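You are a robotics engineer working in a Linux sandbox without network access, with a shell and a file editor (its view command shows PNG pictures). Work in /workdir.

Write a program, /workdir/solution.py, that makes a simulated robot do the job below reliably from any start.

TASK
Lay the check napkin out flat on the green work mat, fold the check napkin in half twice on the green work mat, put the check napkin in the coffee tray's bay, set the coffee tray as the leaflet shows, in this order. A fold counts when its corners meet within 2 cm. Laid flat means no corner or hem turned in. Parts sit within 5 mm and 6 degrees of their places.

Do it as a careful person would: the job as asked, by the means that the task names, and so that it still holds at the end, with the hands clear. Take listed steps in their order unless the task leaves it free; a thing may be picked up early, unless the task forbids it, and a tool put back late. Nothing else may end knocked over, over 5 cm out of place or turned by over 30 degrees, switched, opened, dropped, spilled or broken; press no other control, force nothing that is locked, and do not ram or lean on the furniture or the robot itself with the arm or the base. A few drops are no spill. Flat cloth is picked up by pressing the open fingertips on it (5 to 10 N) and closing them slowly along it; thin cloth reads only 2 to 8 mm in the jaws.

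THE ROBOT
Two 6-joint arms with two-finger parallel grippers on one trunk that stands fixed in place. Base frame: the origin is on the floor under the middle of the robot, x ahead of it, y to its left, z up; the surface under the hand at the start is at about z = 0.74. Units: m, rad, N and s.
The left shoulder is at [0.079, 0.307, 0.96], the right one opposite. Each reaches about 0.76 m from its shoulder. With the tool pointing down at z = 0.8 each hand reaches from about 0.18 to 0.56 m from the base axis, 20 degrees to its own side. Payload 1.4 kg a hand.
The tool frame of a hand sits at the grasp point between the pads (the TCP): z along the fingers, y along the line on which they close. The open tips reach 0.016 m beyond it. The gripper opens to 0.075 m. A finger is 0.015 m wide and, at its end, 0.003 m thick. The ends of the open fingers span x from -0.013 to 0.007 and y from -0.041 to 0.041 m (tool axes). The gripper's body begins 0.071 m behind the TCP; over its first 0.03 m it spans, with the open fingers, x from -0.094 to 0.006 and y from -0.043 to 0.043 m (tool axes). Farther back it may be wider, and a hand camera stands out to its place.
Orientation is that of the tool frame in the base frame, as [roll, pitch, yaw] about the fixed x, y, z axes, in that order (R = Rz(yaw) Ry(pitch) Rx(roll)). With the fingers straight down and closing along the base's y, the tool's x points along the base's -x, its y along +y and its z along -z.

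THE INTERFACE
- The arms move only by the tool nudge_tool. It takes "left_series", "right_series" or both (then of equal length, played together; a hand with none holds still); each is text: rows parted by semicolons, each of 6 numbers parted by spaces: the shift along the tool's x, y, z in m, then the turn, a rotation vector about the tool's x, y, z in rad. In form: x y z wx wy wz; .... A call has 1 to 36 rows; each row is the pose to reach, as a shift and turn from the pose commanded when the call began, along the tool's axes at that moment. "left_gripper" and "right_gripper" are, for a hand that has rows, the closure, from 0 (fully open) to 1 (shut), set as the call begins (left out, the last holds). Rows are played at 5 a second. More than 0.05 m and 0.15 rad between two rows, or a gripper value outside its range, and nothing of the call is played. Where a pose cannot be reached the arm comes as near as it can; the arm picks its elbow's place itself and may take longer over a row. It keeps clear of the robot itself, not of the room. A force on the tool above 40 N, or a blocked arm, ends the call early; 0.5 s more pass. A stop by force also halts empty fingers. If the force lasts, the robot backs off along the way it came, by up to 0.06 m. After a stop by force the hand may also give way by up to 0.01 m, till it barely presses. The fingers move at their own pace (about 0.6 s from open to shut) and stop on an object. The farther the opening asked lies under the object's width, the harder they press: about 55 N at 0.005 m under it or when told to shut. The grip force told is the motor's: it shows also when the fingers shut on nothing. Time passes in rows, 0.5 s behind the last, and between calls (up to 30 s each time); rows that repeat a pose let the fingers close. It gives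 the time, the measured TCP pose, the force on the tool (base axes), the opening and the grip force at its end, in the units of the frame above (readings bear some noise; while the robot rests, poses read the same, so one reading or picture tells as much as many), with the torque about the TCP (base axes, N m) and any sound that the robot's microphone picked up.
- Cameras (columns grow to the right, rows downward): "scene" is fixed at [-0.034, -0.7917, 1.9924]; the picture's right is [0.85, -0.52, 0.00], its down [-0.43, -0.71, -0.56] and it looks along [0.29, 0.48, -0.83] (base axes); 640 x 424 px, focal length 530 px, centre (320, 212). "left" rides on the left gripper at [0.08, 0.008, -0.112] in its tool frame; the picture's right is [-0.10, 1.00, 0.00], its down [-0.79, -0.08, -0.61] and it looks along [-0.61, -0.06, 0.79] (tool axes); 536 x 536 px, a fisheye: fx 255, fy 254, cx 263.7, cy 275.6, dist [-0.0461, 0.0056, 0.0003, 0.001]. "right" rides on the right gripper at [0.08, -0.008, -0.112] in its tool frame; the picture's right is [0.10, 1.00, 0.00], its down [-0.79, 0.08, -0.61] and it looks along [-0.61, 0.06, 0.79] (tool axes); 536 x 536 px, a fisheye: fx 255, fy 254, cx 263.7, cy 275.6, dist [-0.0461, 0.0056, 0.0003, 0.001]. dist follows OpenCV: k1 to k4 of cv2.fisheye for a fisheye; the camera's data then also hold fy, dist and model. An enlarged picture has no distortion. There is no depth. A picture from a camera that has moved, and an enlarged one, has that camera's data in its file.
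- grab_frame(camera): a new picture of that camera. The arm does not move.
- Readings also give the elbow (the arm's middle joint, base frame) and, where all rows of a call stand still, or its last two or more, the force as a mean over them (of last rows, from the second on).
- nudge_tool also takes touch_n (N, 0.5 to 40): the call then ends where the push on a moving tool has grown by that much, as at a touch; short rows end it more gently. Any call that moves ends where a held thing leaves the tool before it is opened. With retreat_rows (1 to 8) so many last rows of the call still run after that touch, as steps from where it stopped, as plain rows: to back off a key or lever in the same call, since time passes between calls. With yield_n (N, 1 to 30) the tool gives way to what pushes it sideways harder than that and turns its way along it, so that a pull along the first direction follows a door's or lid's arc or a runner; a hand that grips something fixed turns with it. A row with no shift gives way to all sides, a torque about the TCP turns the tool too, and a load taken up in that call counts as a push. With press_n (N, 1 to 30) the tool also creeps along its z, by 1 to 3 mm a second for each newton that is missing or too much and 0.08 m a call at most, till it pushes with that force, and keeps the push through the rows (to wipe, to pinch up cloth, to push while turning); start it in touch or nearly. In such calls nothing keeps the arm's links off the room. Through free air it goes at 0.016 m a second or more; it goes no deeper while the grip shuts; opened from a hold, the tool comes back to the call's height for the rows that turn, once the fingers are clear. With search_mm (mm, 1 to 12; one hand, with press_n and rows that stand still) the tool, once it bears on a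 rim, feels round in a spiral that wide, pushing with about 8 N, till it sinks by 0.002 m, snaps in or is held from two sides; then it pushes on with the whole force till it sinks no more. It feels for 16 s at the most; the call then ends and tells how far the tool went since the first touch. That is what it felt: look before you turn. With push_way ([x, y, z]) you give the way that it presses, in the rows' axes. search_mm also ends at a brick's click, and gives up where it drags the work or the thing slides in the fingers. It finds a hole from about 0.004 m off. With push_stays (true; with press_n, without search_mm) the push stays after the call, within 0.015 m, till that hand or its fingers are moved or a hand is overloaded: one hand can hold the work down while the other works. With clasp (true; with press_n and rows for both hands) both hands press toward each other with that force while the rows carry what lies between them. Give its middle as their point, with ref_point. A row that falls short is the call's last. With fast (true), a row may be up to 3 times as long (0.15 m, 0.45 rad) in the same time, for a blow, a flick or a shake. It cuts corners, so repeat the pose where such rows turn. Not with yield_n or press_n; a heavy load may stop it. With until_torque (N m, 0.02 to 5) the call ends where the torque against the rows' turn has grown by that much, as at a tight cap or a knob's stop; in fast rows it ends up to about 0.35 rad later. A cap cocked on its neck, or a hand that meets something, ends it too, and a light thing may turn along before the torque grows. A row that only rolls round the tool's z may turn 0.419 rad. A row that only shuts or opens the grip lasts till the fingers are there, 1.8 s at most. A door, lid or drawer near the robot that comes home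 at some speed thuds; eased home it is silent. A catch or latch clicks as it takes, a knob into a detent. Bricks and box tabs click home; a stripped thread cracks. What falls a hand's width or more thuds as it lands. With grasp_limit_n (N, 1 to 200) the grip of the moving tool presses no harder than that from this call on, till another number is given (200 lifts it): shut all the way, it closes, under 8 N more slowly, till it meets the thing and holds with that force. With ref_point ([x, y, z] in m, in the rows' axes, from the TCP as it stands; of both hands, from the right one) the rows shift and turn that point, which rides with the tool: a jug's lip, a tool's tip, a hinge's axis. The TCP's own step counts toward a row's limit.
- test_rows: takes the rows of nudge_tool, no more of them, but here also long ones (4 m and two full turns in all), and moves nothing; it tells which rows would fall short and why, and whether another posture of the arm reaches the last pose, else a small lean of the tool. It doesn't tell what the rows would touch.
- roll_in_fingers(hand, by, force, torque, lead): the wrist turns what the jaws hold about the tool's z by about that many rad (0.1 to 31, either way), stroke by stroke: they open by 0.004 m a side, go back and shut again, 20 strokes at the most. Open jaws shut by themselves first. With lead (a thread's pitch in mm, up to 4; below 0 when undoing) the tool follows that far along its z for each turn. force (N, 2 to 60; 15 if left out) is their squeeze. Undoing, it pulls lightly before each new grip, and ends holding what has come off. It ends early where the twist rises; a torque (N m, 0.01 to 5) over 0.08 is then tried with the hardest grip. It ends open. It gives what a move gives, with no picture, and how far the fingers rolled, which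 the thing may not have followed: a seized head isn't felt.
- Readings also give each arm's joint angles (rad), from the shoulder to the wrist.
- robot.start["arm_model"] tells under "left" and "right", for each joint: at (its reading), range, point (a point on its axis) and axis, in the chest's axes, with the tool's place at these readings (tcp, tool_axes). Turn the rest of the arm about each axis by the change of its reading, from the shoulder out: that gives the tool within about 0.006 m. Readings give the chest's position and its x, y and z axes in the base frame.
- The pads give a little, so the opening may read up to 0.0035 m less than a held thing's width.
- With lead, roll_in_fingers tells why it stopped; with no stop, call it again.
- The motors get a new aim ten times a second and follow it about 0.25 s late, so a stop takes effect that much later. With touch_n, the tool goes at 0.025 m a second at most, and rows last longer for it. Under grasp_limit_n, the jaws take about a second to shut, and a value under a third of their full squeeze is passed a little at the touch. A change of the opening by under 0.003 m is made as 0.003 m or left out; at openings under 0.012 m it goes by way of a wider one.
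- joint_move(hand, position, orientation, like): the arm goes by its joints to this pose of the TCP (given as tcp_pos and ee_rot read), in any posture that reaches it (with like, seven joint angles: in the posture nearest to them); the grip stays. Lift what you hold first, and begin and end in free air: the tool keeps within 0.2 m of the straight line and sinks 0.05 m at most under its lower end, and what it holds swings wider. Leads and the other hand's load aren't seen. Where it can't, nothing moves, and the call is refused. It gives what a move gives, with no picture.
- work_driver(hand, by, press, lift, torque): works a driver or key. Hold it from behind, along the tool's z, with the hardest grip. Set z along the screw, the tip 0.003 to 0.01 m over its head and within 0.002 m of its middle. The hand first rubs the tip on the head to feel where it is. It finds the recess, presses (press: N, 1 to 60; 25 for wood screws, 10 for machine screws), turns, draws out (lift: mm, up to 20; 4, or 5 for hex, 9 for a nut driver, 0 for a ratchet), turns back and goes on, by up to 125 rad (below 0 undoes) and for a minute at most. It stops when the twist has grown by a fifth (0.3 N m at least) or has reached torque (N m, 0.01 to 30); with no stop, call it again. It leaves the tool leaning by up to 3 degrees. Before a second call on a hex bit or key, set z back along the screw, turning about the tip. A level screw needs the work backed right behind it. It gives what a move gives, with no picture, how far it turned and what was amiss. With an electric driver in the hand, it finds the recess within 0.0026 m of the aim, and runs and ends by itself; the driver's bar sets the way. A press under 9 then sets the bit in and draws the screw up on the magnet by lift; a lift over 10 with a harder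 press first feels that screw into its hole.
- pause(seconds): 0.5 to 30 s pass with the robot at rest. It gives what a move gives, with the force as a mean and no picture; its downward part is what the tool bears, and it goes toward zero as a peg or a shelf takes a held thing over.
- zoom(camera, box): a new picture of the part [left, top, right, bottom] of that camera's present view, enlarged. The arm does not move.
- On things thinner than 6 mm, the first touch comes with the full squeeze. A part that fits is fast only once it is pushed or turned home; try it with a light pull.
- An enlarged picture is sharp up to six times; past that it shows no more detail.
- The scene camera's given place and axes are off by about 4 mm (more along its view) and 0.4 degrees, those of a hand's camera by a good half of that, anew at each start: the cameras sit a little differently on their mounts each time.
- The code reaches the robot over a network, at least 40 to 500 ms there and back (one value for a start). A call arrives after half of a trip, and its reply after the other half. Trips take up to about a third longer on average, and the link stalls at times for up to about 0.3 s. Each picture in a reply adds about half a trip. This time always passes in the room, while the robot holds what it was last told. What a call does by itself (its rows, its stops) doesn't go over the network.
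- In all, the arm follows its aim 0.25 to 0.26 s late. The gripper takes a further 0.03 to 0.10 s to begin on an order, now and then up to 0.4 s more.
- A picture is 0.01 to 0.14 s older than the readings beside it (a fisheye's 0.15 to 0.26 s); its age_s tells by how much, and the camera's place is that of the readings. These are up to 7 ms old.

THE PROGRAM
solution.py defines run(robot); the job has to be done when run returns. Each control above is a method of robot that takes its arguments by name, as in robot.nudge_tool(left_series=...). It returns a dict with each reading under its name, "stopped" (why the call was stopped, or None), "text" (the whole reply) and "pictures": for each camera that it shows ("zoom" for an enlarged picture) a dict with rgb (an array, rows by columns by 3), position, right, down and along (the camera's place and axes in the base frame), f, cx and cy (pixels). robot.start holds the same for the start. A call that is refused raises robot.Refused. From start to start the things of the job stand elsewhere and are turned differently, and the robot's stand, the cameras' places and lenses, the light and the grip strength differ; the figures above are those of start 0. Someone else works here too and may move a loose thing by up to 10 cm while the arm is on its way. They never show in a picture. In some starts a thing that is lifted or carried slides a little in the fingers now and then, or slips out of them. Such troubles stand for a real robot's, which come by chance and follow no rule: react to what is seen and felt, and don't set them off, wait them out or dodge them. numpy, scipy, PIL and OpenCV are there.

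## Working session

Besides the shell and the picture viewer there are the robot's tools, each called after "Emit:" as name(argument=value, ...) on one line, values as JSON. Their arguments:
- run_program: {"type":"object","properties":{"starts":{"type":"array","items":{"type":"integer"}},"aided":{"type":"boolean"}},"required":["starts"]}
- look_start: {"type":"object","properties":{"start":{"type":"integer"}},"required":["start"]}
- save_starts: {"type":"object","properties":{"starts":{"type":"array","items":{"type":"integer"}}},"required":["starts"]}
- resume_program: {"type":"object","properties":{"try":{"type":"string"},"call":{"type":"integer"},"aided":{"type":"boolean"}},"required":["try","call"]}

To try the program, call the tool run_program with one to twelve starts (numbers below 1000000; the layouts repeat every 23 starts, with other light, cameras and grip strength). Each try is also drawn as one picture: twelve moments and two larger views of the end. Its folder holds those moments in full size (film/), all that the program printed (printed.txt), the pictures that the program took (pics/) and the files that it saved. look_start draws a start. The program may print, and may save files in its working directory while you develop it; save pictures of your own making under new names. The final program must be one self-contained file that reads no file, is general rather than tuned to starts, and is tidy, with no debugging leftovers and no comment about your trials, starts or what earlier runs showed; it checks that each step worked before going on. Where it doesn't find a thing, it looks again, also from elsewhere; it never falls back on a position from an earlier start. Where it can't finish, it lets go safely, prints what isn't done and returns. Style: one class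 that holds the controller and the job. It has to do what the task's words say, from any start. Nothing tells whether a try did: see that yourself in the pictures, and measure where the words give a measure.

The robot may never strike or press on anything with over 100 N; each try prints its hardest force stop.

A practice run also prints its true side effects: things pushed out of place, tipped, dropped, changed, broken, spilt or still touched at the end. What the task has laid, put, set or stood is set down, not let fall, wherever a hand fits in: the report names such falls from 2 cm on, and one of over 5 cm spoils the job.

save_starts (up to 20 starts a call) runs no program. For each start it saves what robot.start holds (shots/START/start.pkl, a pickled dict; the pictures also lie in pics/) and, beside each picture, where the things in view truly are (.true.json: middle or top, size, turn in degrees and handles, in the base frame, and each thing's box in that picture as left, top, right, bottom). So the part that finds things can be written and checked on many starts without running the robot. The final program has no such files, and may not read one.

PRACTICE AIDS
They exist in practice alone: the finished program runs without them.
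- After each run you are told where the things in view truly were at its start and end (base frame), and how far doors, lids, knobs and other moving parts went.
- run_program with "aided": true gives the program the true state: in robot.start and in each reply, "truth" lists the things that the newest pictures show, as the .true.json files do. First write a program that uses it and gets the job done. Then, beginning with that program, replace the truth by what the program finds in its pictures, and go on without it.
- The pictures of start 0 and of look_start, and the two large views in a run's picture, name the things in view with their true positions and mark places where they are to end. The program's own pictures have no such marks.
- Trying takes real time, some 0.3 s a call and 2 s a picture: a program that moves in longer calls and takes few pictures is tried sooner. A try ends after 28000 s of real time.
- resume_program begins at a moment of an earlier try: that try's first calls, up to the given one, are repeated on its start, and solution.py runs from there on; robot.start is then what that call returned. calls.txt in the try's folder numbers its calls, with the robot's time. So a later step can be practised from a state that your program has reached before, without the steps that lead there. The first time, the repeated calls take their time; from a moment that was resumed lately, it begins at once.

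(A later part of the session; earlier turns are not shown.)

```bash
cd /workdir && cat src/k_motion.py src/dev.py
```

```text
class Trouble(Exception):
    """A step did not work."""


class CoffeeJob:
    """Controls the two arms and does the job."""

    def __init__(self, robot):
        self.robot = robot
        self.reply = robot.start
        self.arms = {hand: self.make_arm(hand) for hand in HANDS}
        self.mounts = {hand: self.mount(hand, robot.start["pictures"][hand]) for hand in HANDS}
        self.goal = {}
        self.sightings = []     # of the cork insert; the calibration rests on them
        self.trays = []         # each pose in which the coffee tray was seen, the present one last
        self.tray_moved = True
        self.mat_edge = None
        self.crockery = None
        self.tried = []         # where the napkin was last taken hold of
        for hand in HANDS:
            self.take_reading_as_goal(hand)

    # ------------------------------------------------------------ moving

    def make_arm(self, hand):
        model, chest = self.reply["arm_model"][hand], np.array(self.reply["chest position"])
        limits = np.array(model["range"])[JOINTS]
        arm = {"at": np.array(model["at"])[JOINTS], "axis": unit(np.array(model["axis"])[JOINTS]),
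               "point": np.array(model["point"])[JOINTS] + chest, "tcp": model["tcp"] + chest,
               "axes": Rotation.from_matrix(np.transpose(model["tool_axes"])).as_matrix(),
               "low": limits[:, 0] + [0.1, 0.1, 0.45, 0.1, 0.1, 0.06],
               "high": limits[:, 1] - [0.1, 0.1, 0.1, 0.07, 0.1, 0.06], "error": np.zeros(12)}
        return {**arm, "home": inverse(arm, [0.35, 0.3 * SIDE[hand], 0.9], pointing(0))[0]}

    def shoulder(self, hand):
        return self.arms[hand]["point"][0, :2]

    def reading(self, hand):
        """Joint angles, TCP and tool axes as the motors tell them."""
        return (np.array(self.reply[f"{hand}_joint angles"])[JOINTS],
                np.array(self.reply[f"{hand}_tcp_pos"]),
                Rotation.from_euler("xyz", self.reply[f"{hand}_ee_rot"]).as_matrix())

    def corrected(self, hand, reading, error):
        joints, tcp, axes = reading
        model_tcp, model_axes = forward(self.arms[hand], joints[None])[:2]
        tip, true_axes, _ = true_pose(self.arms[hand], joints[None], error)
        return tip[0] + tcp - model_tcp[0], true_axes[0] @ model_axes[0].T @ axes

    def pose(self, hand):
        return self.corrected(hand, self.reading(hand), self.arms[hand]["error"])

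    def width(self, hand):
        return self.reply[f"{hand}_grip_width"]

    def take_reading_as_goal(self, hand):
        joints, tcp, axes = self.reading(hand)
        self.arms[hand].update(joints=joints, sent=joints, aim=(tcp, axes), lag=np.zeros(6))
        self.goal[hand] = self.pose(hand)

    def move(self, paths, pace=0.045, hold=0, opening=None, push=None, **options):
        """Lead hands through poses, in step with each other. Paths maps a hand to one pose or to
        a list; opening maps a hand to its jaws' width; push to a force that it ends with."""
        paths = {h: path if isinstance(path, list) else [path] for h, path in paths.items()}
        rows = {hand: [self.goal[hand]] for hand in paths}
        for targets in zip(*paths.values()):
            legs = [(rows[hand][-1], target) for hand, target in zip(paths, targets)]
            turns = [rotation_vector(start[1].T @ end[1]) for start, end in legs]
            count = int(np.ceil(max(1, *(length(end[0] - start[0]) / pace for start, end in legs),
                                    *(length(turn) / 0.13 for turn in turns))))
            for hand, (start, end), turn in zip(paths, legs, turns):
                rows[hand] += [(start[0] + share * (end[0] - start[0]), start[1] @ rotation(share * turn))
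                               for share in np.arange(1, count + 1) / count]
        plans = {hand: leaning_inverse(self.arms[hand], *map(np.array, zip(*rows[hand][1:])))
                 for hand in paths}
        if not all(reached.all() for _, reached in plans.values()):
            raise Trouble("a pose is out of reach")
        series = {}
        for hand, (joints, _) in plans.items():
            arm, series[hand] = self.arms[hand], []
            for row in joints:
                arm["lag"] = np.clip(arm["lag"] + row - arm["joints"], -FRICTION_LAG, FRICTION_LAG)
                arm["joints"] = row
                series[hand].append(row + arm["lag"])
            if push and hand in push:
                jacobian = true_pose(arm, joints[-1:], arm["error"])[2][0]
                bend = jacobian[:, :3] @ push[hand] / STIFFNESS
                series[hand][-1] = series[hand][-1] + (len(joints) == 1) * bend
                series[hand] += [series[hand][-1] + share * bend for share in (0.5, 1.0) if len(joints) > 1]
            self.goal[hand] = rows[hand][-1]
        count = max(map(len, series.values())) + hold
        self.play({hand: joints + joints[-1:] * (count - len(joints))
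                   for hand, joints in series.items()}, opening, **options)

    def play(self, series, opening=None, slips=False, **options):
        """Send rows of joint angles as tool poses, within the limits of a row and of a call."""
        knots = {h: np.array([self.arms[h]["sent"], *rows]) for h, rows in series.items()}
        needs = []
        for hand, joints in knots.items():
            tcp, axes = forward(self.arms[hand], joints)[:2]
            needs += [length(np.diff(tcp, axis=0)) / 0.047,
                      length(rotation_vector(axes[:-1].transpose(0, 2, 1) @ axes[1:])) / 0.142]
        counts = np.maximum(np.ceil(np.max(needs, 0)), 1).astype(int)
        fine = {hand: np.vstack([np.linspace(a, b, n + 1)[1:] for a, b, n in zip(q, q[1:], counts)])
                for hand, q in knots.items()}
        for hand, width in (opening or {}).items():
            options[f"{hand}_gripper"] = float(np.clip(1 - width / JAW, 0, 1))
        for first in range(0, counts.sum(), 36):
            for hand, joints in fine.items():
                arm, joints = self.arms[hand], joints[first:first + 36]
                tcp, axes = forward(arm, joints)[:2]
                start, frame = arm["aim"]
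                rows = np.c_[(tcp - start) @ frame, rotation_vector(frame.T @ axes)]
                options[f"{hand}_series"] = ";".join(" ".join(f"{v:.6f}" for v in row) for row in rows)
                arm.update(sent=joints[-1], aim=(tcp[-1], axes[-1]))
            self.reply = self.robot.nudge_tool(**options)
            if self.reply["stopped"] or (counts.sum() > 1 and any("out of reach" in key for key in self.reply)):
                for hand in series:
                    self.take_reading_as_goal(hand)
                if slips and "left the tool" in (self.reply["stopped"] or ""):
                    self.pr("SLIP")
                    return self.play({hand: [joints[-1]] for hand, joints in fine.items()})
                raise Trouble(self.reply["stopped"] or "an arm fell short")

    def jaws(self, opening, rows=1, **options):
        self.play({hand: [self.arms[hand]["sent"]] * rows for hand in opening}, opening, **options)

    def settle(self, hands, within=0.002, tries=3):
        """Work against the joints' friction till the fingertips stand over their goals."""
        for _ in range(tries):
            series = {}
            for hand in hands:
                arm, (tip, axes) = self.arms[hand], self.pose(hand)
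                want, want_axes, jacobian = (x[0] for x in true_pose(arm, arm["joints"][None], arm["error"]))
                if length((want - tip) * [1, 1, 0.4]) > within:
                    miss = np.linalg.solve(jacobian.T, np.r_[want - tip, rotation_vector(want_axes @ axes.T)])
                    trail = (arm["sent"] - arm["joints"] + miss) * np.sign(miss)
                    lag = np.sign(miss) * np.clip(trail, 0.7 * FRICTION_LAG, 3 * FRICTION_LAG)
                    arm["lag"] = np.where(np.abs(miss) > 0.002, lag, arm["sent"] - arm["joints"])
                    series[hand] = [arm["joints"] + arm["lag"]]
            if not series:
                return
            self.play(series)

    def raised(self, hand, z=CLEAR):
        tip, axes = self.goal[hand]
        return at_height(tip, max(tip[2], z)), axes

    def travel(self, targets, height=CLEAR, **options):
        """Go up, across and down to poses."""
        self.move({hand: [self.raised(hand, height), (at_height(tip, max(tip[2], height)), axes), (tip, axes)]
                   for hand, (tip, axes) in targets.items()}, **options)

    def parked(self, hand):
        return at_height(self.shoulder(hand) + 0.24 * way(35 * SIDE[hand]), 0.97), pointing(20 * SIDE[hand], 10)

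    def stance(self, hand, place, headings, heights=(TABLE, CLEAR), lean_cost=0.7, most_lean=45):
        """The cheapest (heading, lean) in which the hand reaches a place at these heights, or None.
        Headings holds (heading, cost) pairs."""
        bearing = heading_of(place[:2] - self.shoulder(hand))
        options = sorted((cost + lean_cost * lean + 0.1 * abs(wrap(heading - bearing)), wrap(heading), lean)
                         for heading, cost in headings if abs(wrap(heading - bearing)) < 108
                         for lean in range(0, most_lean + 1, 5))
        if not options:
            return None
        axes = np.array([pointing(heading, lean) for _, heading, lean in options])
        good = (place[0] + axes[:, 0] @ BULK[:, :3].T - BULK[:, 3]).min(1) > TRUNK
        axes = axes @ rotation([0, 0.09, 0])        # pressing bends the wrist
        for z in heights:
            good &= inverse(self.arms[hand], np.tile(at_height(place, z), (len(axes), 1)), axes)[1]
        return options[good.argmax()][1:] if good.any() else None

    def room(self, poses, spare=0.0):
        """How far the arms in these poses stay from the crockery and, less a spare, from each other."""
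        balls = []
        for hand, (tip, axes) in poses.items():
            joints = leaning_inverse(self.arms[hand], tip[None], axes[None])[0]
            tip, axes, _ = true_pose(self.arms[hand], joints, self.arms[hand]["error"])
            elbow, wrist = forward(self.arms[hand], joints)[2][0, 2:4]
            balls.append(np.r_[np.c_[tip + BULK[:, :3] @ axes[0].T, BULK[:, 3]],
                               np.c_[np.linspace(elbow, wrist, 6), np.full(6, 0.045)]])
        every = np.vstack(balls)
        beyond = np.c_[np.abs(unplaced(self.crockery, every)) - CROCKERY_HALF + 0.02, every[:, 2] - TABLE - 0.082]
        gaps = [length(np.maximum(beyond, 0)) - every[:, 3]]
        gaps += [length(a[:, None, :3] - b[:, :3]) - a[:, None, 3] - b[:, 3] - spare for a, b in permutations(balls, 2)]
        return min(gap.min() for gap in gaps)

    def attempt(self, action, *arguments, **options):
        """Whether an action goes through."""
        try:
            action(*arguments, **options)
        except (Trouble, self.robot.Refused) as trouble:
            self.pr("ATTEMPT", trouble)
            return False
        return True

    def withdraw(self):
        """Take the hands to their parking poses. A call that ended early has left the motors'
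        aim unknown, so each is given its pose outright."""
        for hand in HANDS + HANDS[:1]:
            self.attempt(self.travel, {hand: self.parked(hand)})
        for hand, arm in self.arms.items():
            tcp, axes = arm["aim"]
            self.attempt(lambda: setattr(self, "reply", self.robot.joint_move(
                hand=hand, position=list(tcp), orientation=list(Rotation.from_matrix(axes).as_euler("xyz")),
                like=list(np.insert(arm["sent"], 2, 0)))))
            self.pr("SYNC", hand, self.reply["text"][:150].replace("\n", " "), 1000 * (self.pose(hand)[0] - self.goal[hand][0]))

    # ------------------------------------------------------------ looking

    def look(self, camera):
        """A new view, taken at rest; a hand camera's place is corrected by the calibration."""
        for _ in range(4):
            picture = self.robot.grab_frame(camera=camera)["pictures"][camera]
            view = {**picture, "camera": camera,
                    "axes": np.array([picture[axis] for axis in ("right", "down", "along")])}
            if camera == "scene":
                return view
            view.update(reading=self.reading(camera), opening=self.width(camera), mount=self.mount(camera, picture))
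            if length(view["mount"][0] - self.mounts[camera][0]) < 0.001:
                break
            self.reply = self.robot.pause(seconds=0.5)
        return self.calibrated(view)

    def mount(self, hand, picture):
        """Where a hand's camera sits, from the fingertips and in the tool's axes."""
        _, tcp, axes = self.reading(hand)
        return ((picture["position"] - tcp) @ axes - [0, 0, TIP],
                np.array([picture[axis] for axis in ("right", "down", "along")]) @ axes)

    def calibrated(self, view):
        hand = view["camera"]
        if hand == "scene":
            return view
        error = self.arms[hand]["error"]
        tip, axes = self.corrected(hand, view["reading"], error)
        return {**view, "hand": (tip, axes), "position": tip + axes @ (view["mount"][0] + error[9:]),
                "axes": view["mount"][1] @ axes.T}

    def viewpoint(self, hand, place, z=1.03, back=0.10, turn=0.0):
        """A pose from which the hand's camera sees a place clear of the fingers."""
        offset = place[:2] - self.shoulder(hand)
        reach = np.clip(length(offset) - back, 0.2, 0.42)
        lean = 20 + 60 * max(0, length(offset) - back - reach)
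        return (at_height(self.shoulder(hand) + reach * unit(offset), z),
                pointing(heading_of(offset) + turn, min(lean, 45)))

    @property
    def tray(self):
        return self.trays[-1]

    def cork_middle(self):
        return placed(self.tray, [np.mean(CORK_SPAN[:2]), 0])

    def sight_tray(self, view, guess=None):
        """Find the cork insert in a view and add that to the calibration. Gives the coffee tray's
        pose as found and the view with its camera fitted to that pose, or None."""
        camera = view["camera"]
        if guess is None and self.trays:
            guess = self.tray
        if guess is None:
            area = (0.65, -0.2), (0.2, 0.35), np.arange(-48, 49, 4)
        else:
            area = placed(guess, [np.mean(CORK_SPAN[:2]), 0]), (0.13, 0.13), guess[2] + np.arange(-32, 33, 4)
        known = camera == "scene" or any(s["camera"] == camera for s in self.sightings)
        trials = [view] if known else [shifted(view, np.r_[np.radians(tilt) * view["axes"][0], 0, 0, 0],
                                               view["hand"][0]) for tilt in (-8, -4, 0, 4, 8)]
        (score, tray), trial = max(((search_cork(t, *area), t) for t in trials), key=lambda r: r[0][0])
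        if score < 0.33:
            return None
        if camera == "scene":
            pivot, frame = at_height(tray, CORK_TOP), np.eye(3)
            leeway, noise = [0.002, 0.002, 0.1, 0.03, 0.03, 0.001], [1, 1, 0.008, 0.01, 0.01, 1]
        else:
            frame = trial["axes"].T @ view["mount"][1]
            pivot = trial["position"] - frame @ view["mount"][0]
            leeway, noise = [0.03 if known else 0.1] * 2 + [0.1, 0.03, 0.03, 0.015], [0.006] * 3 + [0.0012] * 3
        change, covariance, share, miss = fit_cork(trial, tray, pivot, np.array(leeway))
        if share < 0.9 - score or share < 0.35 or miss > 0.42:
            return None
        if not self.trays or (known and (length(tray[:2] - self.tray[:2]) > 0.035
                                         or abs(tray[2] - self.tray[2]) > 8)):
            self.tray_moved = True
        if self.tray_moved:
            self.trays.append(tray)
            self.tray_moved = False
        back = about_z(tray[2]).T
        self.sightings.append({
            "camera": camera, "reading": view.get("reading", (pivot, frame)), "tray": len(self.trays) - 1,
            "place": back @ (pivot + change[3:] - at_height(tray, 0.0)),
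            "axes": back @ rotation(change[:3]) @ frame,
            "weight": np.linalg.cholesky(np.linalg.inv(4 * covariance + np.diag(np.square(noise)))).T})
        self.calibrate()
        return tray, shifted(trial, change, pivot)

    def calibrate(self):
        """Fit both arms' errors and the coffee tray's poses to the sightings."""
        def misses(state):
            errors, out = dict(zip(HANDS, state[:24].reshape(2, 12))), []
            for arm, error in zip(self.arms.values(), errors.values()):
                at_home = np.diff(forward(arm, arm["home"] + [0 * error[:6], error[:6]])[0], axis=0)[0]
                out.append((error + np.r_[np.zeros(6), at_home, 0, 0, 0]) / ARM_SPREAD)
            for seen in self.sightings:
                tray, camera = state[24:].reshape(-1, 3)[seen["tray"]], seen["camera"]
                place, axes = seen["reading"][-2:]
                if camera != "scene":
                    place, axes = self.corrected(camera, seen["reading"], errors[camera])
                    place = place + axes @ errors[camera][9:]
                turn = about_z(tray[2])
                out.append(seen["weight"] @ np.r_[rotation_vector(turn @ seen["axes"] @ axes.T),
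                                                  turn @ seen["place"] + at_height(tray, 0.0) - place])
            return np.concatenate(out)

        start = np.concatenate([self.arms[hand]["error"] for hand in HANDS] + self.trays)
        scale = np.r_[ARM_SPREAD, ARM_SPREAD, [0.01, 0.01, 2] * len(self.trays)]
        state = least_squares(misses, start, loss="soft_l1", f_scale=2, x_scale=scale, max_nfev=6).x
        self.trays = list(state[24:].reshape(-1, 3))
        for hand, error in zip(HANDS, state[:24].reshape(2, 12)):
            self.arms[hand]["error"] = error

    def survey(self):
        """Find the coffee tray, the mat and the crockery tray, and calibrate both hands."""
        self.travel({hand: self.parked(hand) for hand in HANDS}, opening=dict.fromkeys(HANDS, JAW))
        views = [self.look("scene")]
        self.sight_tray(views[0])
        for hand, other in (("right", "left"), ("left", "right")):
            for attempt, (z, back, turn) in enumerate(((1.03, 0.14, 15), (0.98, 0.06, -15), (1.06, 0.18, 0),
                                                       (0.98, 0.02, 0), (1.06, 0.24, -25))):
                place = self.cork_middle() if self.trays else np.array([0.65, -0.4 + 0.1 * attempt])
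                self.travel({hand: self.viewpoint(hand, place, z, back, turn), other: self.parked(other)}, hold=1)
                views.append(self.look(hand))
                self.sight_tray(views[-1])
                if sum(seen["camera"] == hand for seen in self.sightings) == 2:
                    break
            else:
                raise Trouble(f"the {hand} hand's camera doesn't find the coffee tray")
        for place in ((0.42, 0.25), (0.42, 0.45), (0.5, 0.1)):
            self.travel({"left": self.viewpoint("left", np.array(place))}, hold=1)
            views.append(self.look("left"))
            self.mat_edge, self.crockery, score = survey_mat([self.calibrated(view) for view in views], self.tray)
            self.pr('MAT',self.mat_edge,self.crockery,score)
            if score > 0.5:
                return
        raise Trouble("the crockery tray isn't found")

    # ------------------------------------------------------------ sliding the coffee tray

    def find_tray(self, hand, guess=None):
        for z, back, turn in ((0.96, 0.12, 0), (1.04, 0.16, 20), (1.04, 0.08, -20)):
            cork = placed(self.tray if guess is None else guess, [np.mean(CORK_SPAN[:2]), 0])
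            self.travel({hand: self.viewpoint(hand, cork, z, back, turn)}, hold=1)
            if self.sight_tray(self.look(hand), guess) or self.sight_tray(self.look("scene"), guess):
                return
        raise Trouble("the coffee tray isn't found")

    def rim_grip(self, poses):
        """A place on the bay's rim and the tool's axes, both in the tray's frame, by which the
        right hand can lead the tray through these poses."""
        grips = [((x, side * 0.1215), 0) for x in (-0.06, -0.11, -0.16) for side in (-1, 1)]
        grips += [((-0.2115, 0.0), turn) for turn in (90, -90)]
        for lean in (0, 10, 20, 30):
            for place, turn in grips:
                tips = [at_height(placed(pose, place), z) for pose in poses for z in (TABLE + 0.008, CLEAR)]
                axes = [pointing(pose[2] + turn, lean) for pose in poses for _ in range(2)]
                if min(tip[0] for tip in tips) > 0.2 and inverse(self.arms["right"], tips, axes)[1].all():
                    return np.array(place), pointing(turn, lean)
        raise Trouble("the coffee tray's rim is out of reach")

    def slide_tray(self, target, within=0.02):
        """Slide the coffee tray over the table by its rim to a pose."""
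        hand = "right"
        for _ in range(4):
            if length(self.tray[:2] - target[:2]) < within and abs(self.tray[2] - target[2]) < 8:
                return
            nearer = min(self.tray[0], target[0])
            route = [np.r_[nearer, self.tray[1:]], np.r_[nearer, target[1:]], target]
            place, axes = self.rim_grip([self.tray] + route)

            def on_rim(pose, z=TABLE + 0.0095):
                return at_height(placed(pose, place), z), about_z(pose[2]) @ axes

            self.travel({hand: on_rim(self.tray, TABLE + 0.07), "left": self.parked("left")},
                        opening={hand: 0.036}, hold=1)
            planned = self.tray
            self.sight_tray(self.look(hand))
            if length(self.tray[:2] - planned[:2]) > 0.02:
                continue
            self.move({hand: [on_rim(self.tray, TABLE + 0.04), on_rim(self.tray)]}, pace=0.02)
            self.settle([hand], within=0.003, tries=2)
            self.jaws({hand: 0}, grasp_limit_n=200)
            if 0.003 < self.width(hand) < 0.012:
                start = self.tray
                steps = np.vstack([np.linspace(a, b, 6)[1:] for a, b in zip([start] + route, route)
                                   if length((b - a) * [1, 1, 0.002]) > 0.005])
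                self.move({hand: [on_rim(pose) for pose in steps]}, pace=0.025)
                guess = target
            else:
                guess = self.tray
            self.jaws({hand: 0.03})
            self.tray_moved = True
            self.find_tray(hand, guess)
        raise Trouble("the coffee tray doesn't go where it should")

import pickle, time
np.set_printoptions(precision=4,suppress=True,linewidth=170)
A=np.array
class Tap:
    def __init__(s,robot,job): s.r=robot; s.job=job; s.start=robot.start; s.Refused=getattr(robot,'Refused',Exception); s.n=0
    def __getattr__(s,name):
        def f(**k):
            r=getattr(s.r,name)(**k); s.n+=1
            if r.get('truth') is not None: s.job.truth=r['truth']
            return r
        return f
class Dev(CoffeeJob):
    def __init__(s,robot):
        s.logf=open('log.txt','w'); s.t0=time.time(); s.truth=robot.start.get('truth'); s.nv=0
        CoffeeJob.__init__(s,Tap(robot,s))
    def pr(s,*a): print(*a,file=s.logf,flush=True)
    def play(s,series,opening=None,**o):
        import sys
        f=sys._getframe(1); names=[]
        while f and len(names)<3:
            if f.f_code.co_name not in('move','travel','<lambda>'): names.append(f.f_code.co_name)
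            f=f.f_back
        try: CoffeeJob.play(s,series,opening,**o)
        except Trouble as e:
            s.pr('TROUBLE',e,[(k,v) for k,v in s.reply.items() if 'out of reach' in k]); raise
        finally:
            for h in series:
                p,R=s.pose(h)
                s.pr(' ','<'.join(names[:2]),'c%d'%s.robot.n,'t',s.reply['clock'],int(time.time()-s.t0),h[0],p.round(3),'err',((p-s.goal[h][0])*1000).round(0),'F',s.reply[h+'_contact_force'],'w',s.width(h),s.reply[h+'_grip_force'])
    def look(s,camera):
        v=CoffeeJob.look(s,camera); s.nv+=1
        import sys
        d={k:x for k,x in v.items() if k!='rgb'}; d['truth']=s.truth; d['by']=sys._getframe(1).f_code.co_name; d['png']=cv2.imencode('.png',v['rgb'])[1]; d['widths']={h:s.width(h) for h in HANDS}; d['poses']={h:s.pose(h) for h in HANDS}
        pickle.dump(d,open('view%03d.pkl'%s.nv,'wb')); s.pr('  view',s.nv,camera,d['by'])
        return v
    def sight_tray(s,view,guess=None):
        t=time.process_time(); r=CoffeeJob.sight_tray(s,view,guess)
        s.pr('SIGHT',view['camera'],None if r is None else s.tray.round(4),len(s.trays),[np.r_[np.degrees(s.arms[h]['error'][:6]),1000*s.arms[h]['error'][6:]].round(1).tolist() for h in HANDS],'cpu %.1f'%(time.process_time()-t)); return r
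    def thing(s,n):
        t=s.truth['things'] if isinstance(s.truth,dict) else s.truth
        return [x for x in t if x['name']==n][0]
    def nap(s,tag=''):
        n=[x for x in (s.truth['things'] if isinstance(s.truth,dict) else s.truth or []) if x['name']=='check napkin']
        if not n: return np.zeros((0,3))
        n=n[0]; s.pr('NAP',tag,n['own_corners'],n['lies_open'],n['top_z']); return np.array(n['own_corners'])

    def save(s,tag):
        d={k:v for k,v in s.__dict__.items() if k not in('robot','logf','reply','t0')}; d['calls']=s.robot.n
        pickle.dump(d,open('state_%s.pkl'%tag,'wb')); s.pr('SAVED',tag,'call',s.robot.n,'clock',s.reply['clock'])
    def top(s,hand,place,tag='',z=1.04,back=0.12,turn=0):
        s.travel({hand:s.viewpoint(hand,A(place),z,back,turn)},hold=1); v=s.look(hand)
        im=from_above(v,grid(place,0.27,0.001),TABLE+0.002)[::-1,::-1,::-1].astype(np.uint8).copy()
        C=s.nap(tag)
        for i,c in enumerate(C): cv2.putText(im,str(i),(int(270-(c[1]-place[1])*1000)-4,int(270-(c[0]-place[0])*1000)+4),0,0.45,(255,0,0),1)
        cv2.imwrite('top%03d_%s.png'%(s.nv,tag),im); return C
    P={}
    def snap(s,tag):
        for h in s.P.get('snap',()):
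            im=s.robot.grab_frame(camera=h)['pictures'][h]['rgb']; s.ns=getattr(s,'ns',0)+1
            cv2.imwrite('snap%03d_%s_%s.png'%(s.ns,h[0],tag),im[110:340,130:400,::-1])
    def find_napkin(s):
        n=CoffeeJob.find_napkin(s); C=s.nap('look')
        im=cv2.resize(np.ascontiguousarray(n['rgb'][::-1,::-1,::-1]).astype(np.uint8),None,fx=1.5,fy=1.5); top=n['places'][-1,-1]
        px=lambda p:tuple(int(x) for x in np.rint(((top-A(p)[:2])[::-1]/CELL+.5)*1.5-.5))
        for i,c in enumerate(C): cv2.putText(im,str(i),px(c+A([-.005,.005,0])),0,0.45,(255,0,0),1)
        s.im=im; s.top_=top; s.imname='top%03d.png'%s.nv; cv2.imwrite(s.imname,im); s.save('v%d'%s.nv); return n
    def pinch(s,napkin,grips,*a,**k):
        px=lambda p:tuple(int(x) for x in np.rint(((s.top_-A(p)[:2])[::-1]/CELL+.5)*1.5-.5))
        for p,h,*l in grips.values():
            for sg in(1,-1): cv2.line(s.im,px(p+sg*.02*way(h+90)-.006*way(h)),px(p+sg*.02*way(h+90)+.01*way(h)),(0,0,0),2)
        cv2.imwrite(s.imname,s.im); return CoffeeJob.pinch(s,napkin,grips,*a,**k)
def resumed(robot,path):
    s=Dev.__new__(Dev); s.__dict__.update(pickle.load(open(path,'rb'))); s.logf=open('log.txt','w'); s.t0=time.time()
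    s.robot=Tap(robot,s); s.robot.n=s.calls; s.reply=robot.start; s.__dict__.setdefault('tried',[])
    if 'home' not in s.arms['left']:
        for h,arm in s.arms.items(): arm['error']=np.zeros(12); arm['home']=inverse(arm,[0.35,0.3*SIDE[h],0.9],pointing(0))[0]
        s.calibrate(); s.calibrate(); s.mounts={h:(A([0.0804,0.0079*SIDE[h],-0.128]),None) for h in HANDS}
    return s
def variant():
    import glob
    return max(int(f.split('/')[-1][:3]) for f in glob.glob('/workdir/runs/*'))
def lay4(j,tag):
    n=[x for x in (j.truth['things'] if isinstance(j.truth,dict) else j.truth or []) if x['name']=='check napkin']
    if not n: return
    C=A(n[0]['own_corners']); D=length(C[:,None]-C)[np.triu_indices(4,1)]
    j.pr('L',tag,'open',n[0]['lies_open'],'y',(1000*(C[:,1]-C[1,1])).round().astype(int).tolist(),'x',(1000*(C[:,0]-C[1,0])).round().astype(int).tolist(),'z',(1000*(C[:,2]-TABLE)).round().astype(int).tolist(),'D',np.sort(1000*D).round().astype(int).tolist(),'top %d'%(1000*(n[0]['top_z']-TABLE)),'hz %d'%(1000*(j.pose('right')[0][2]-TABLE)),'t',j.reply['clock'])
Dev.lay4=lay4
```

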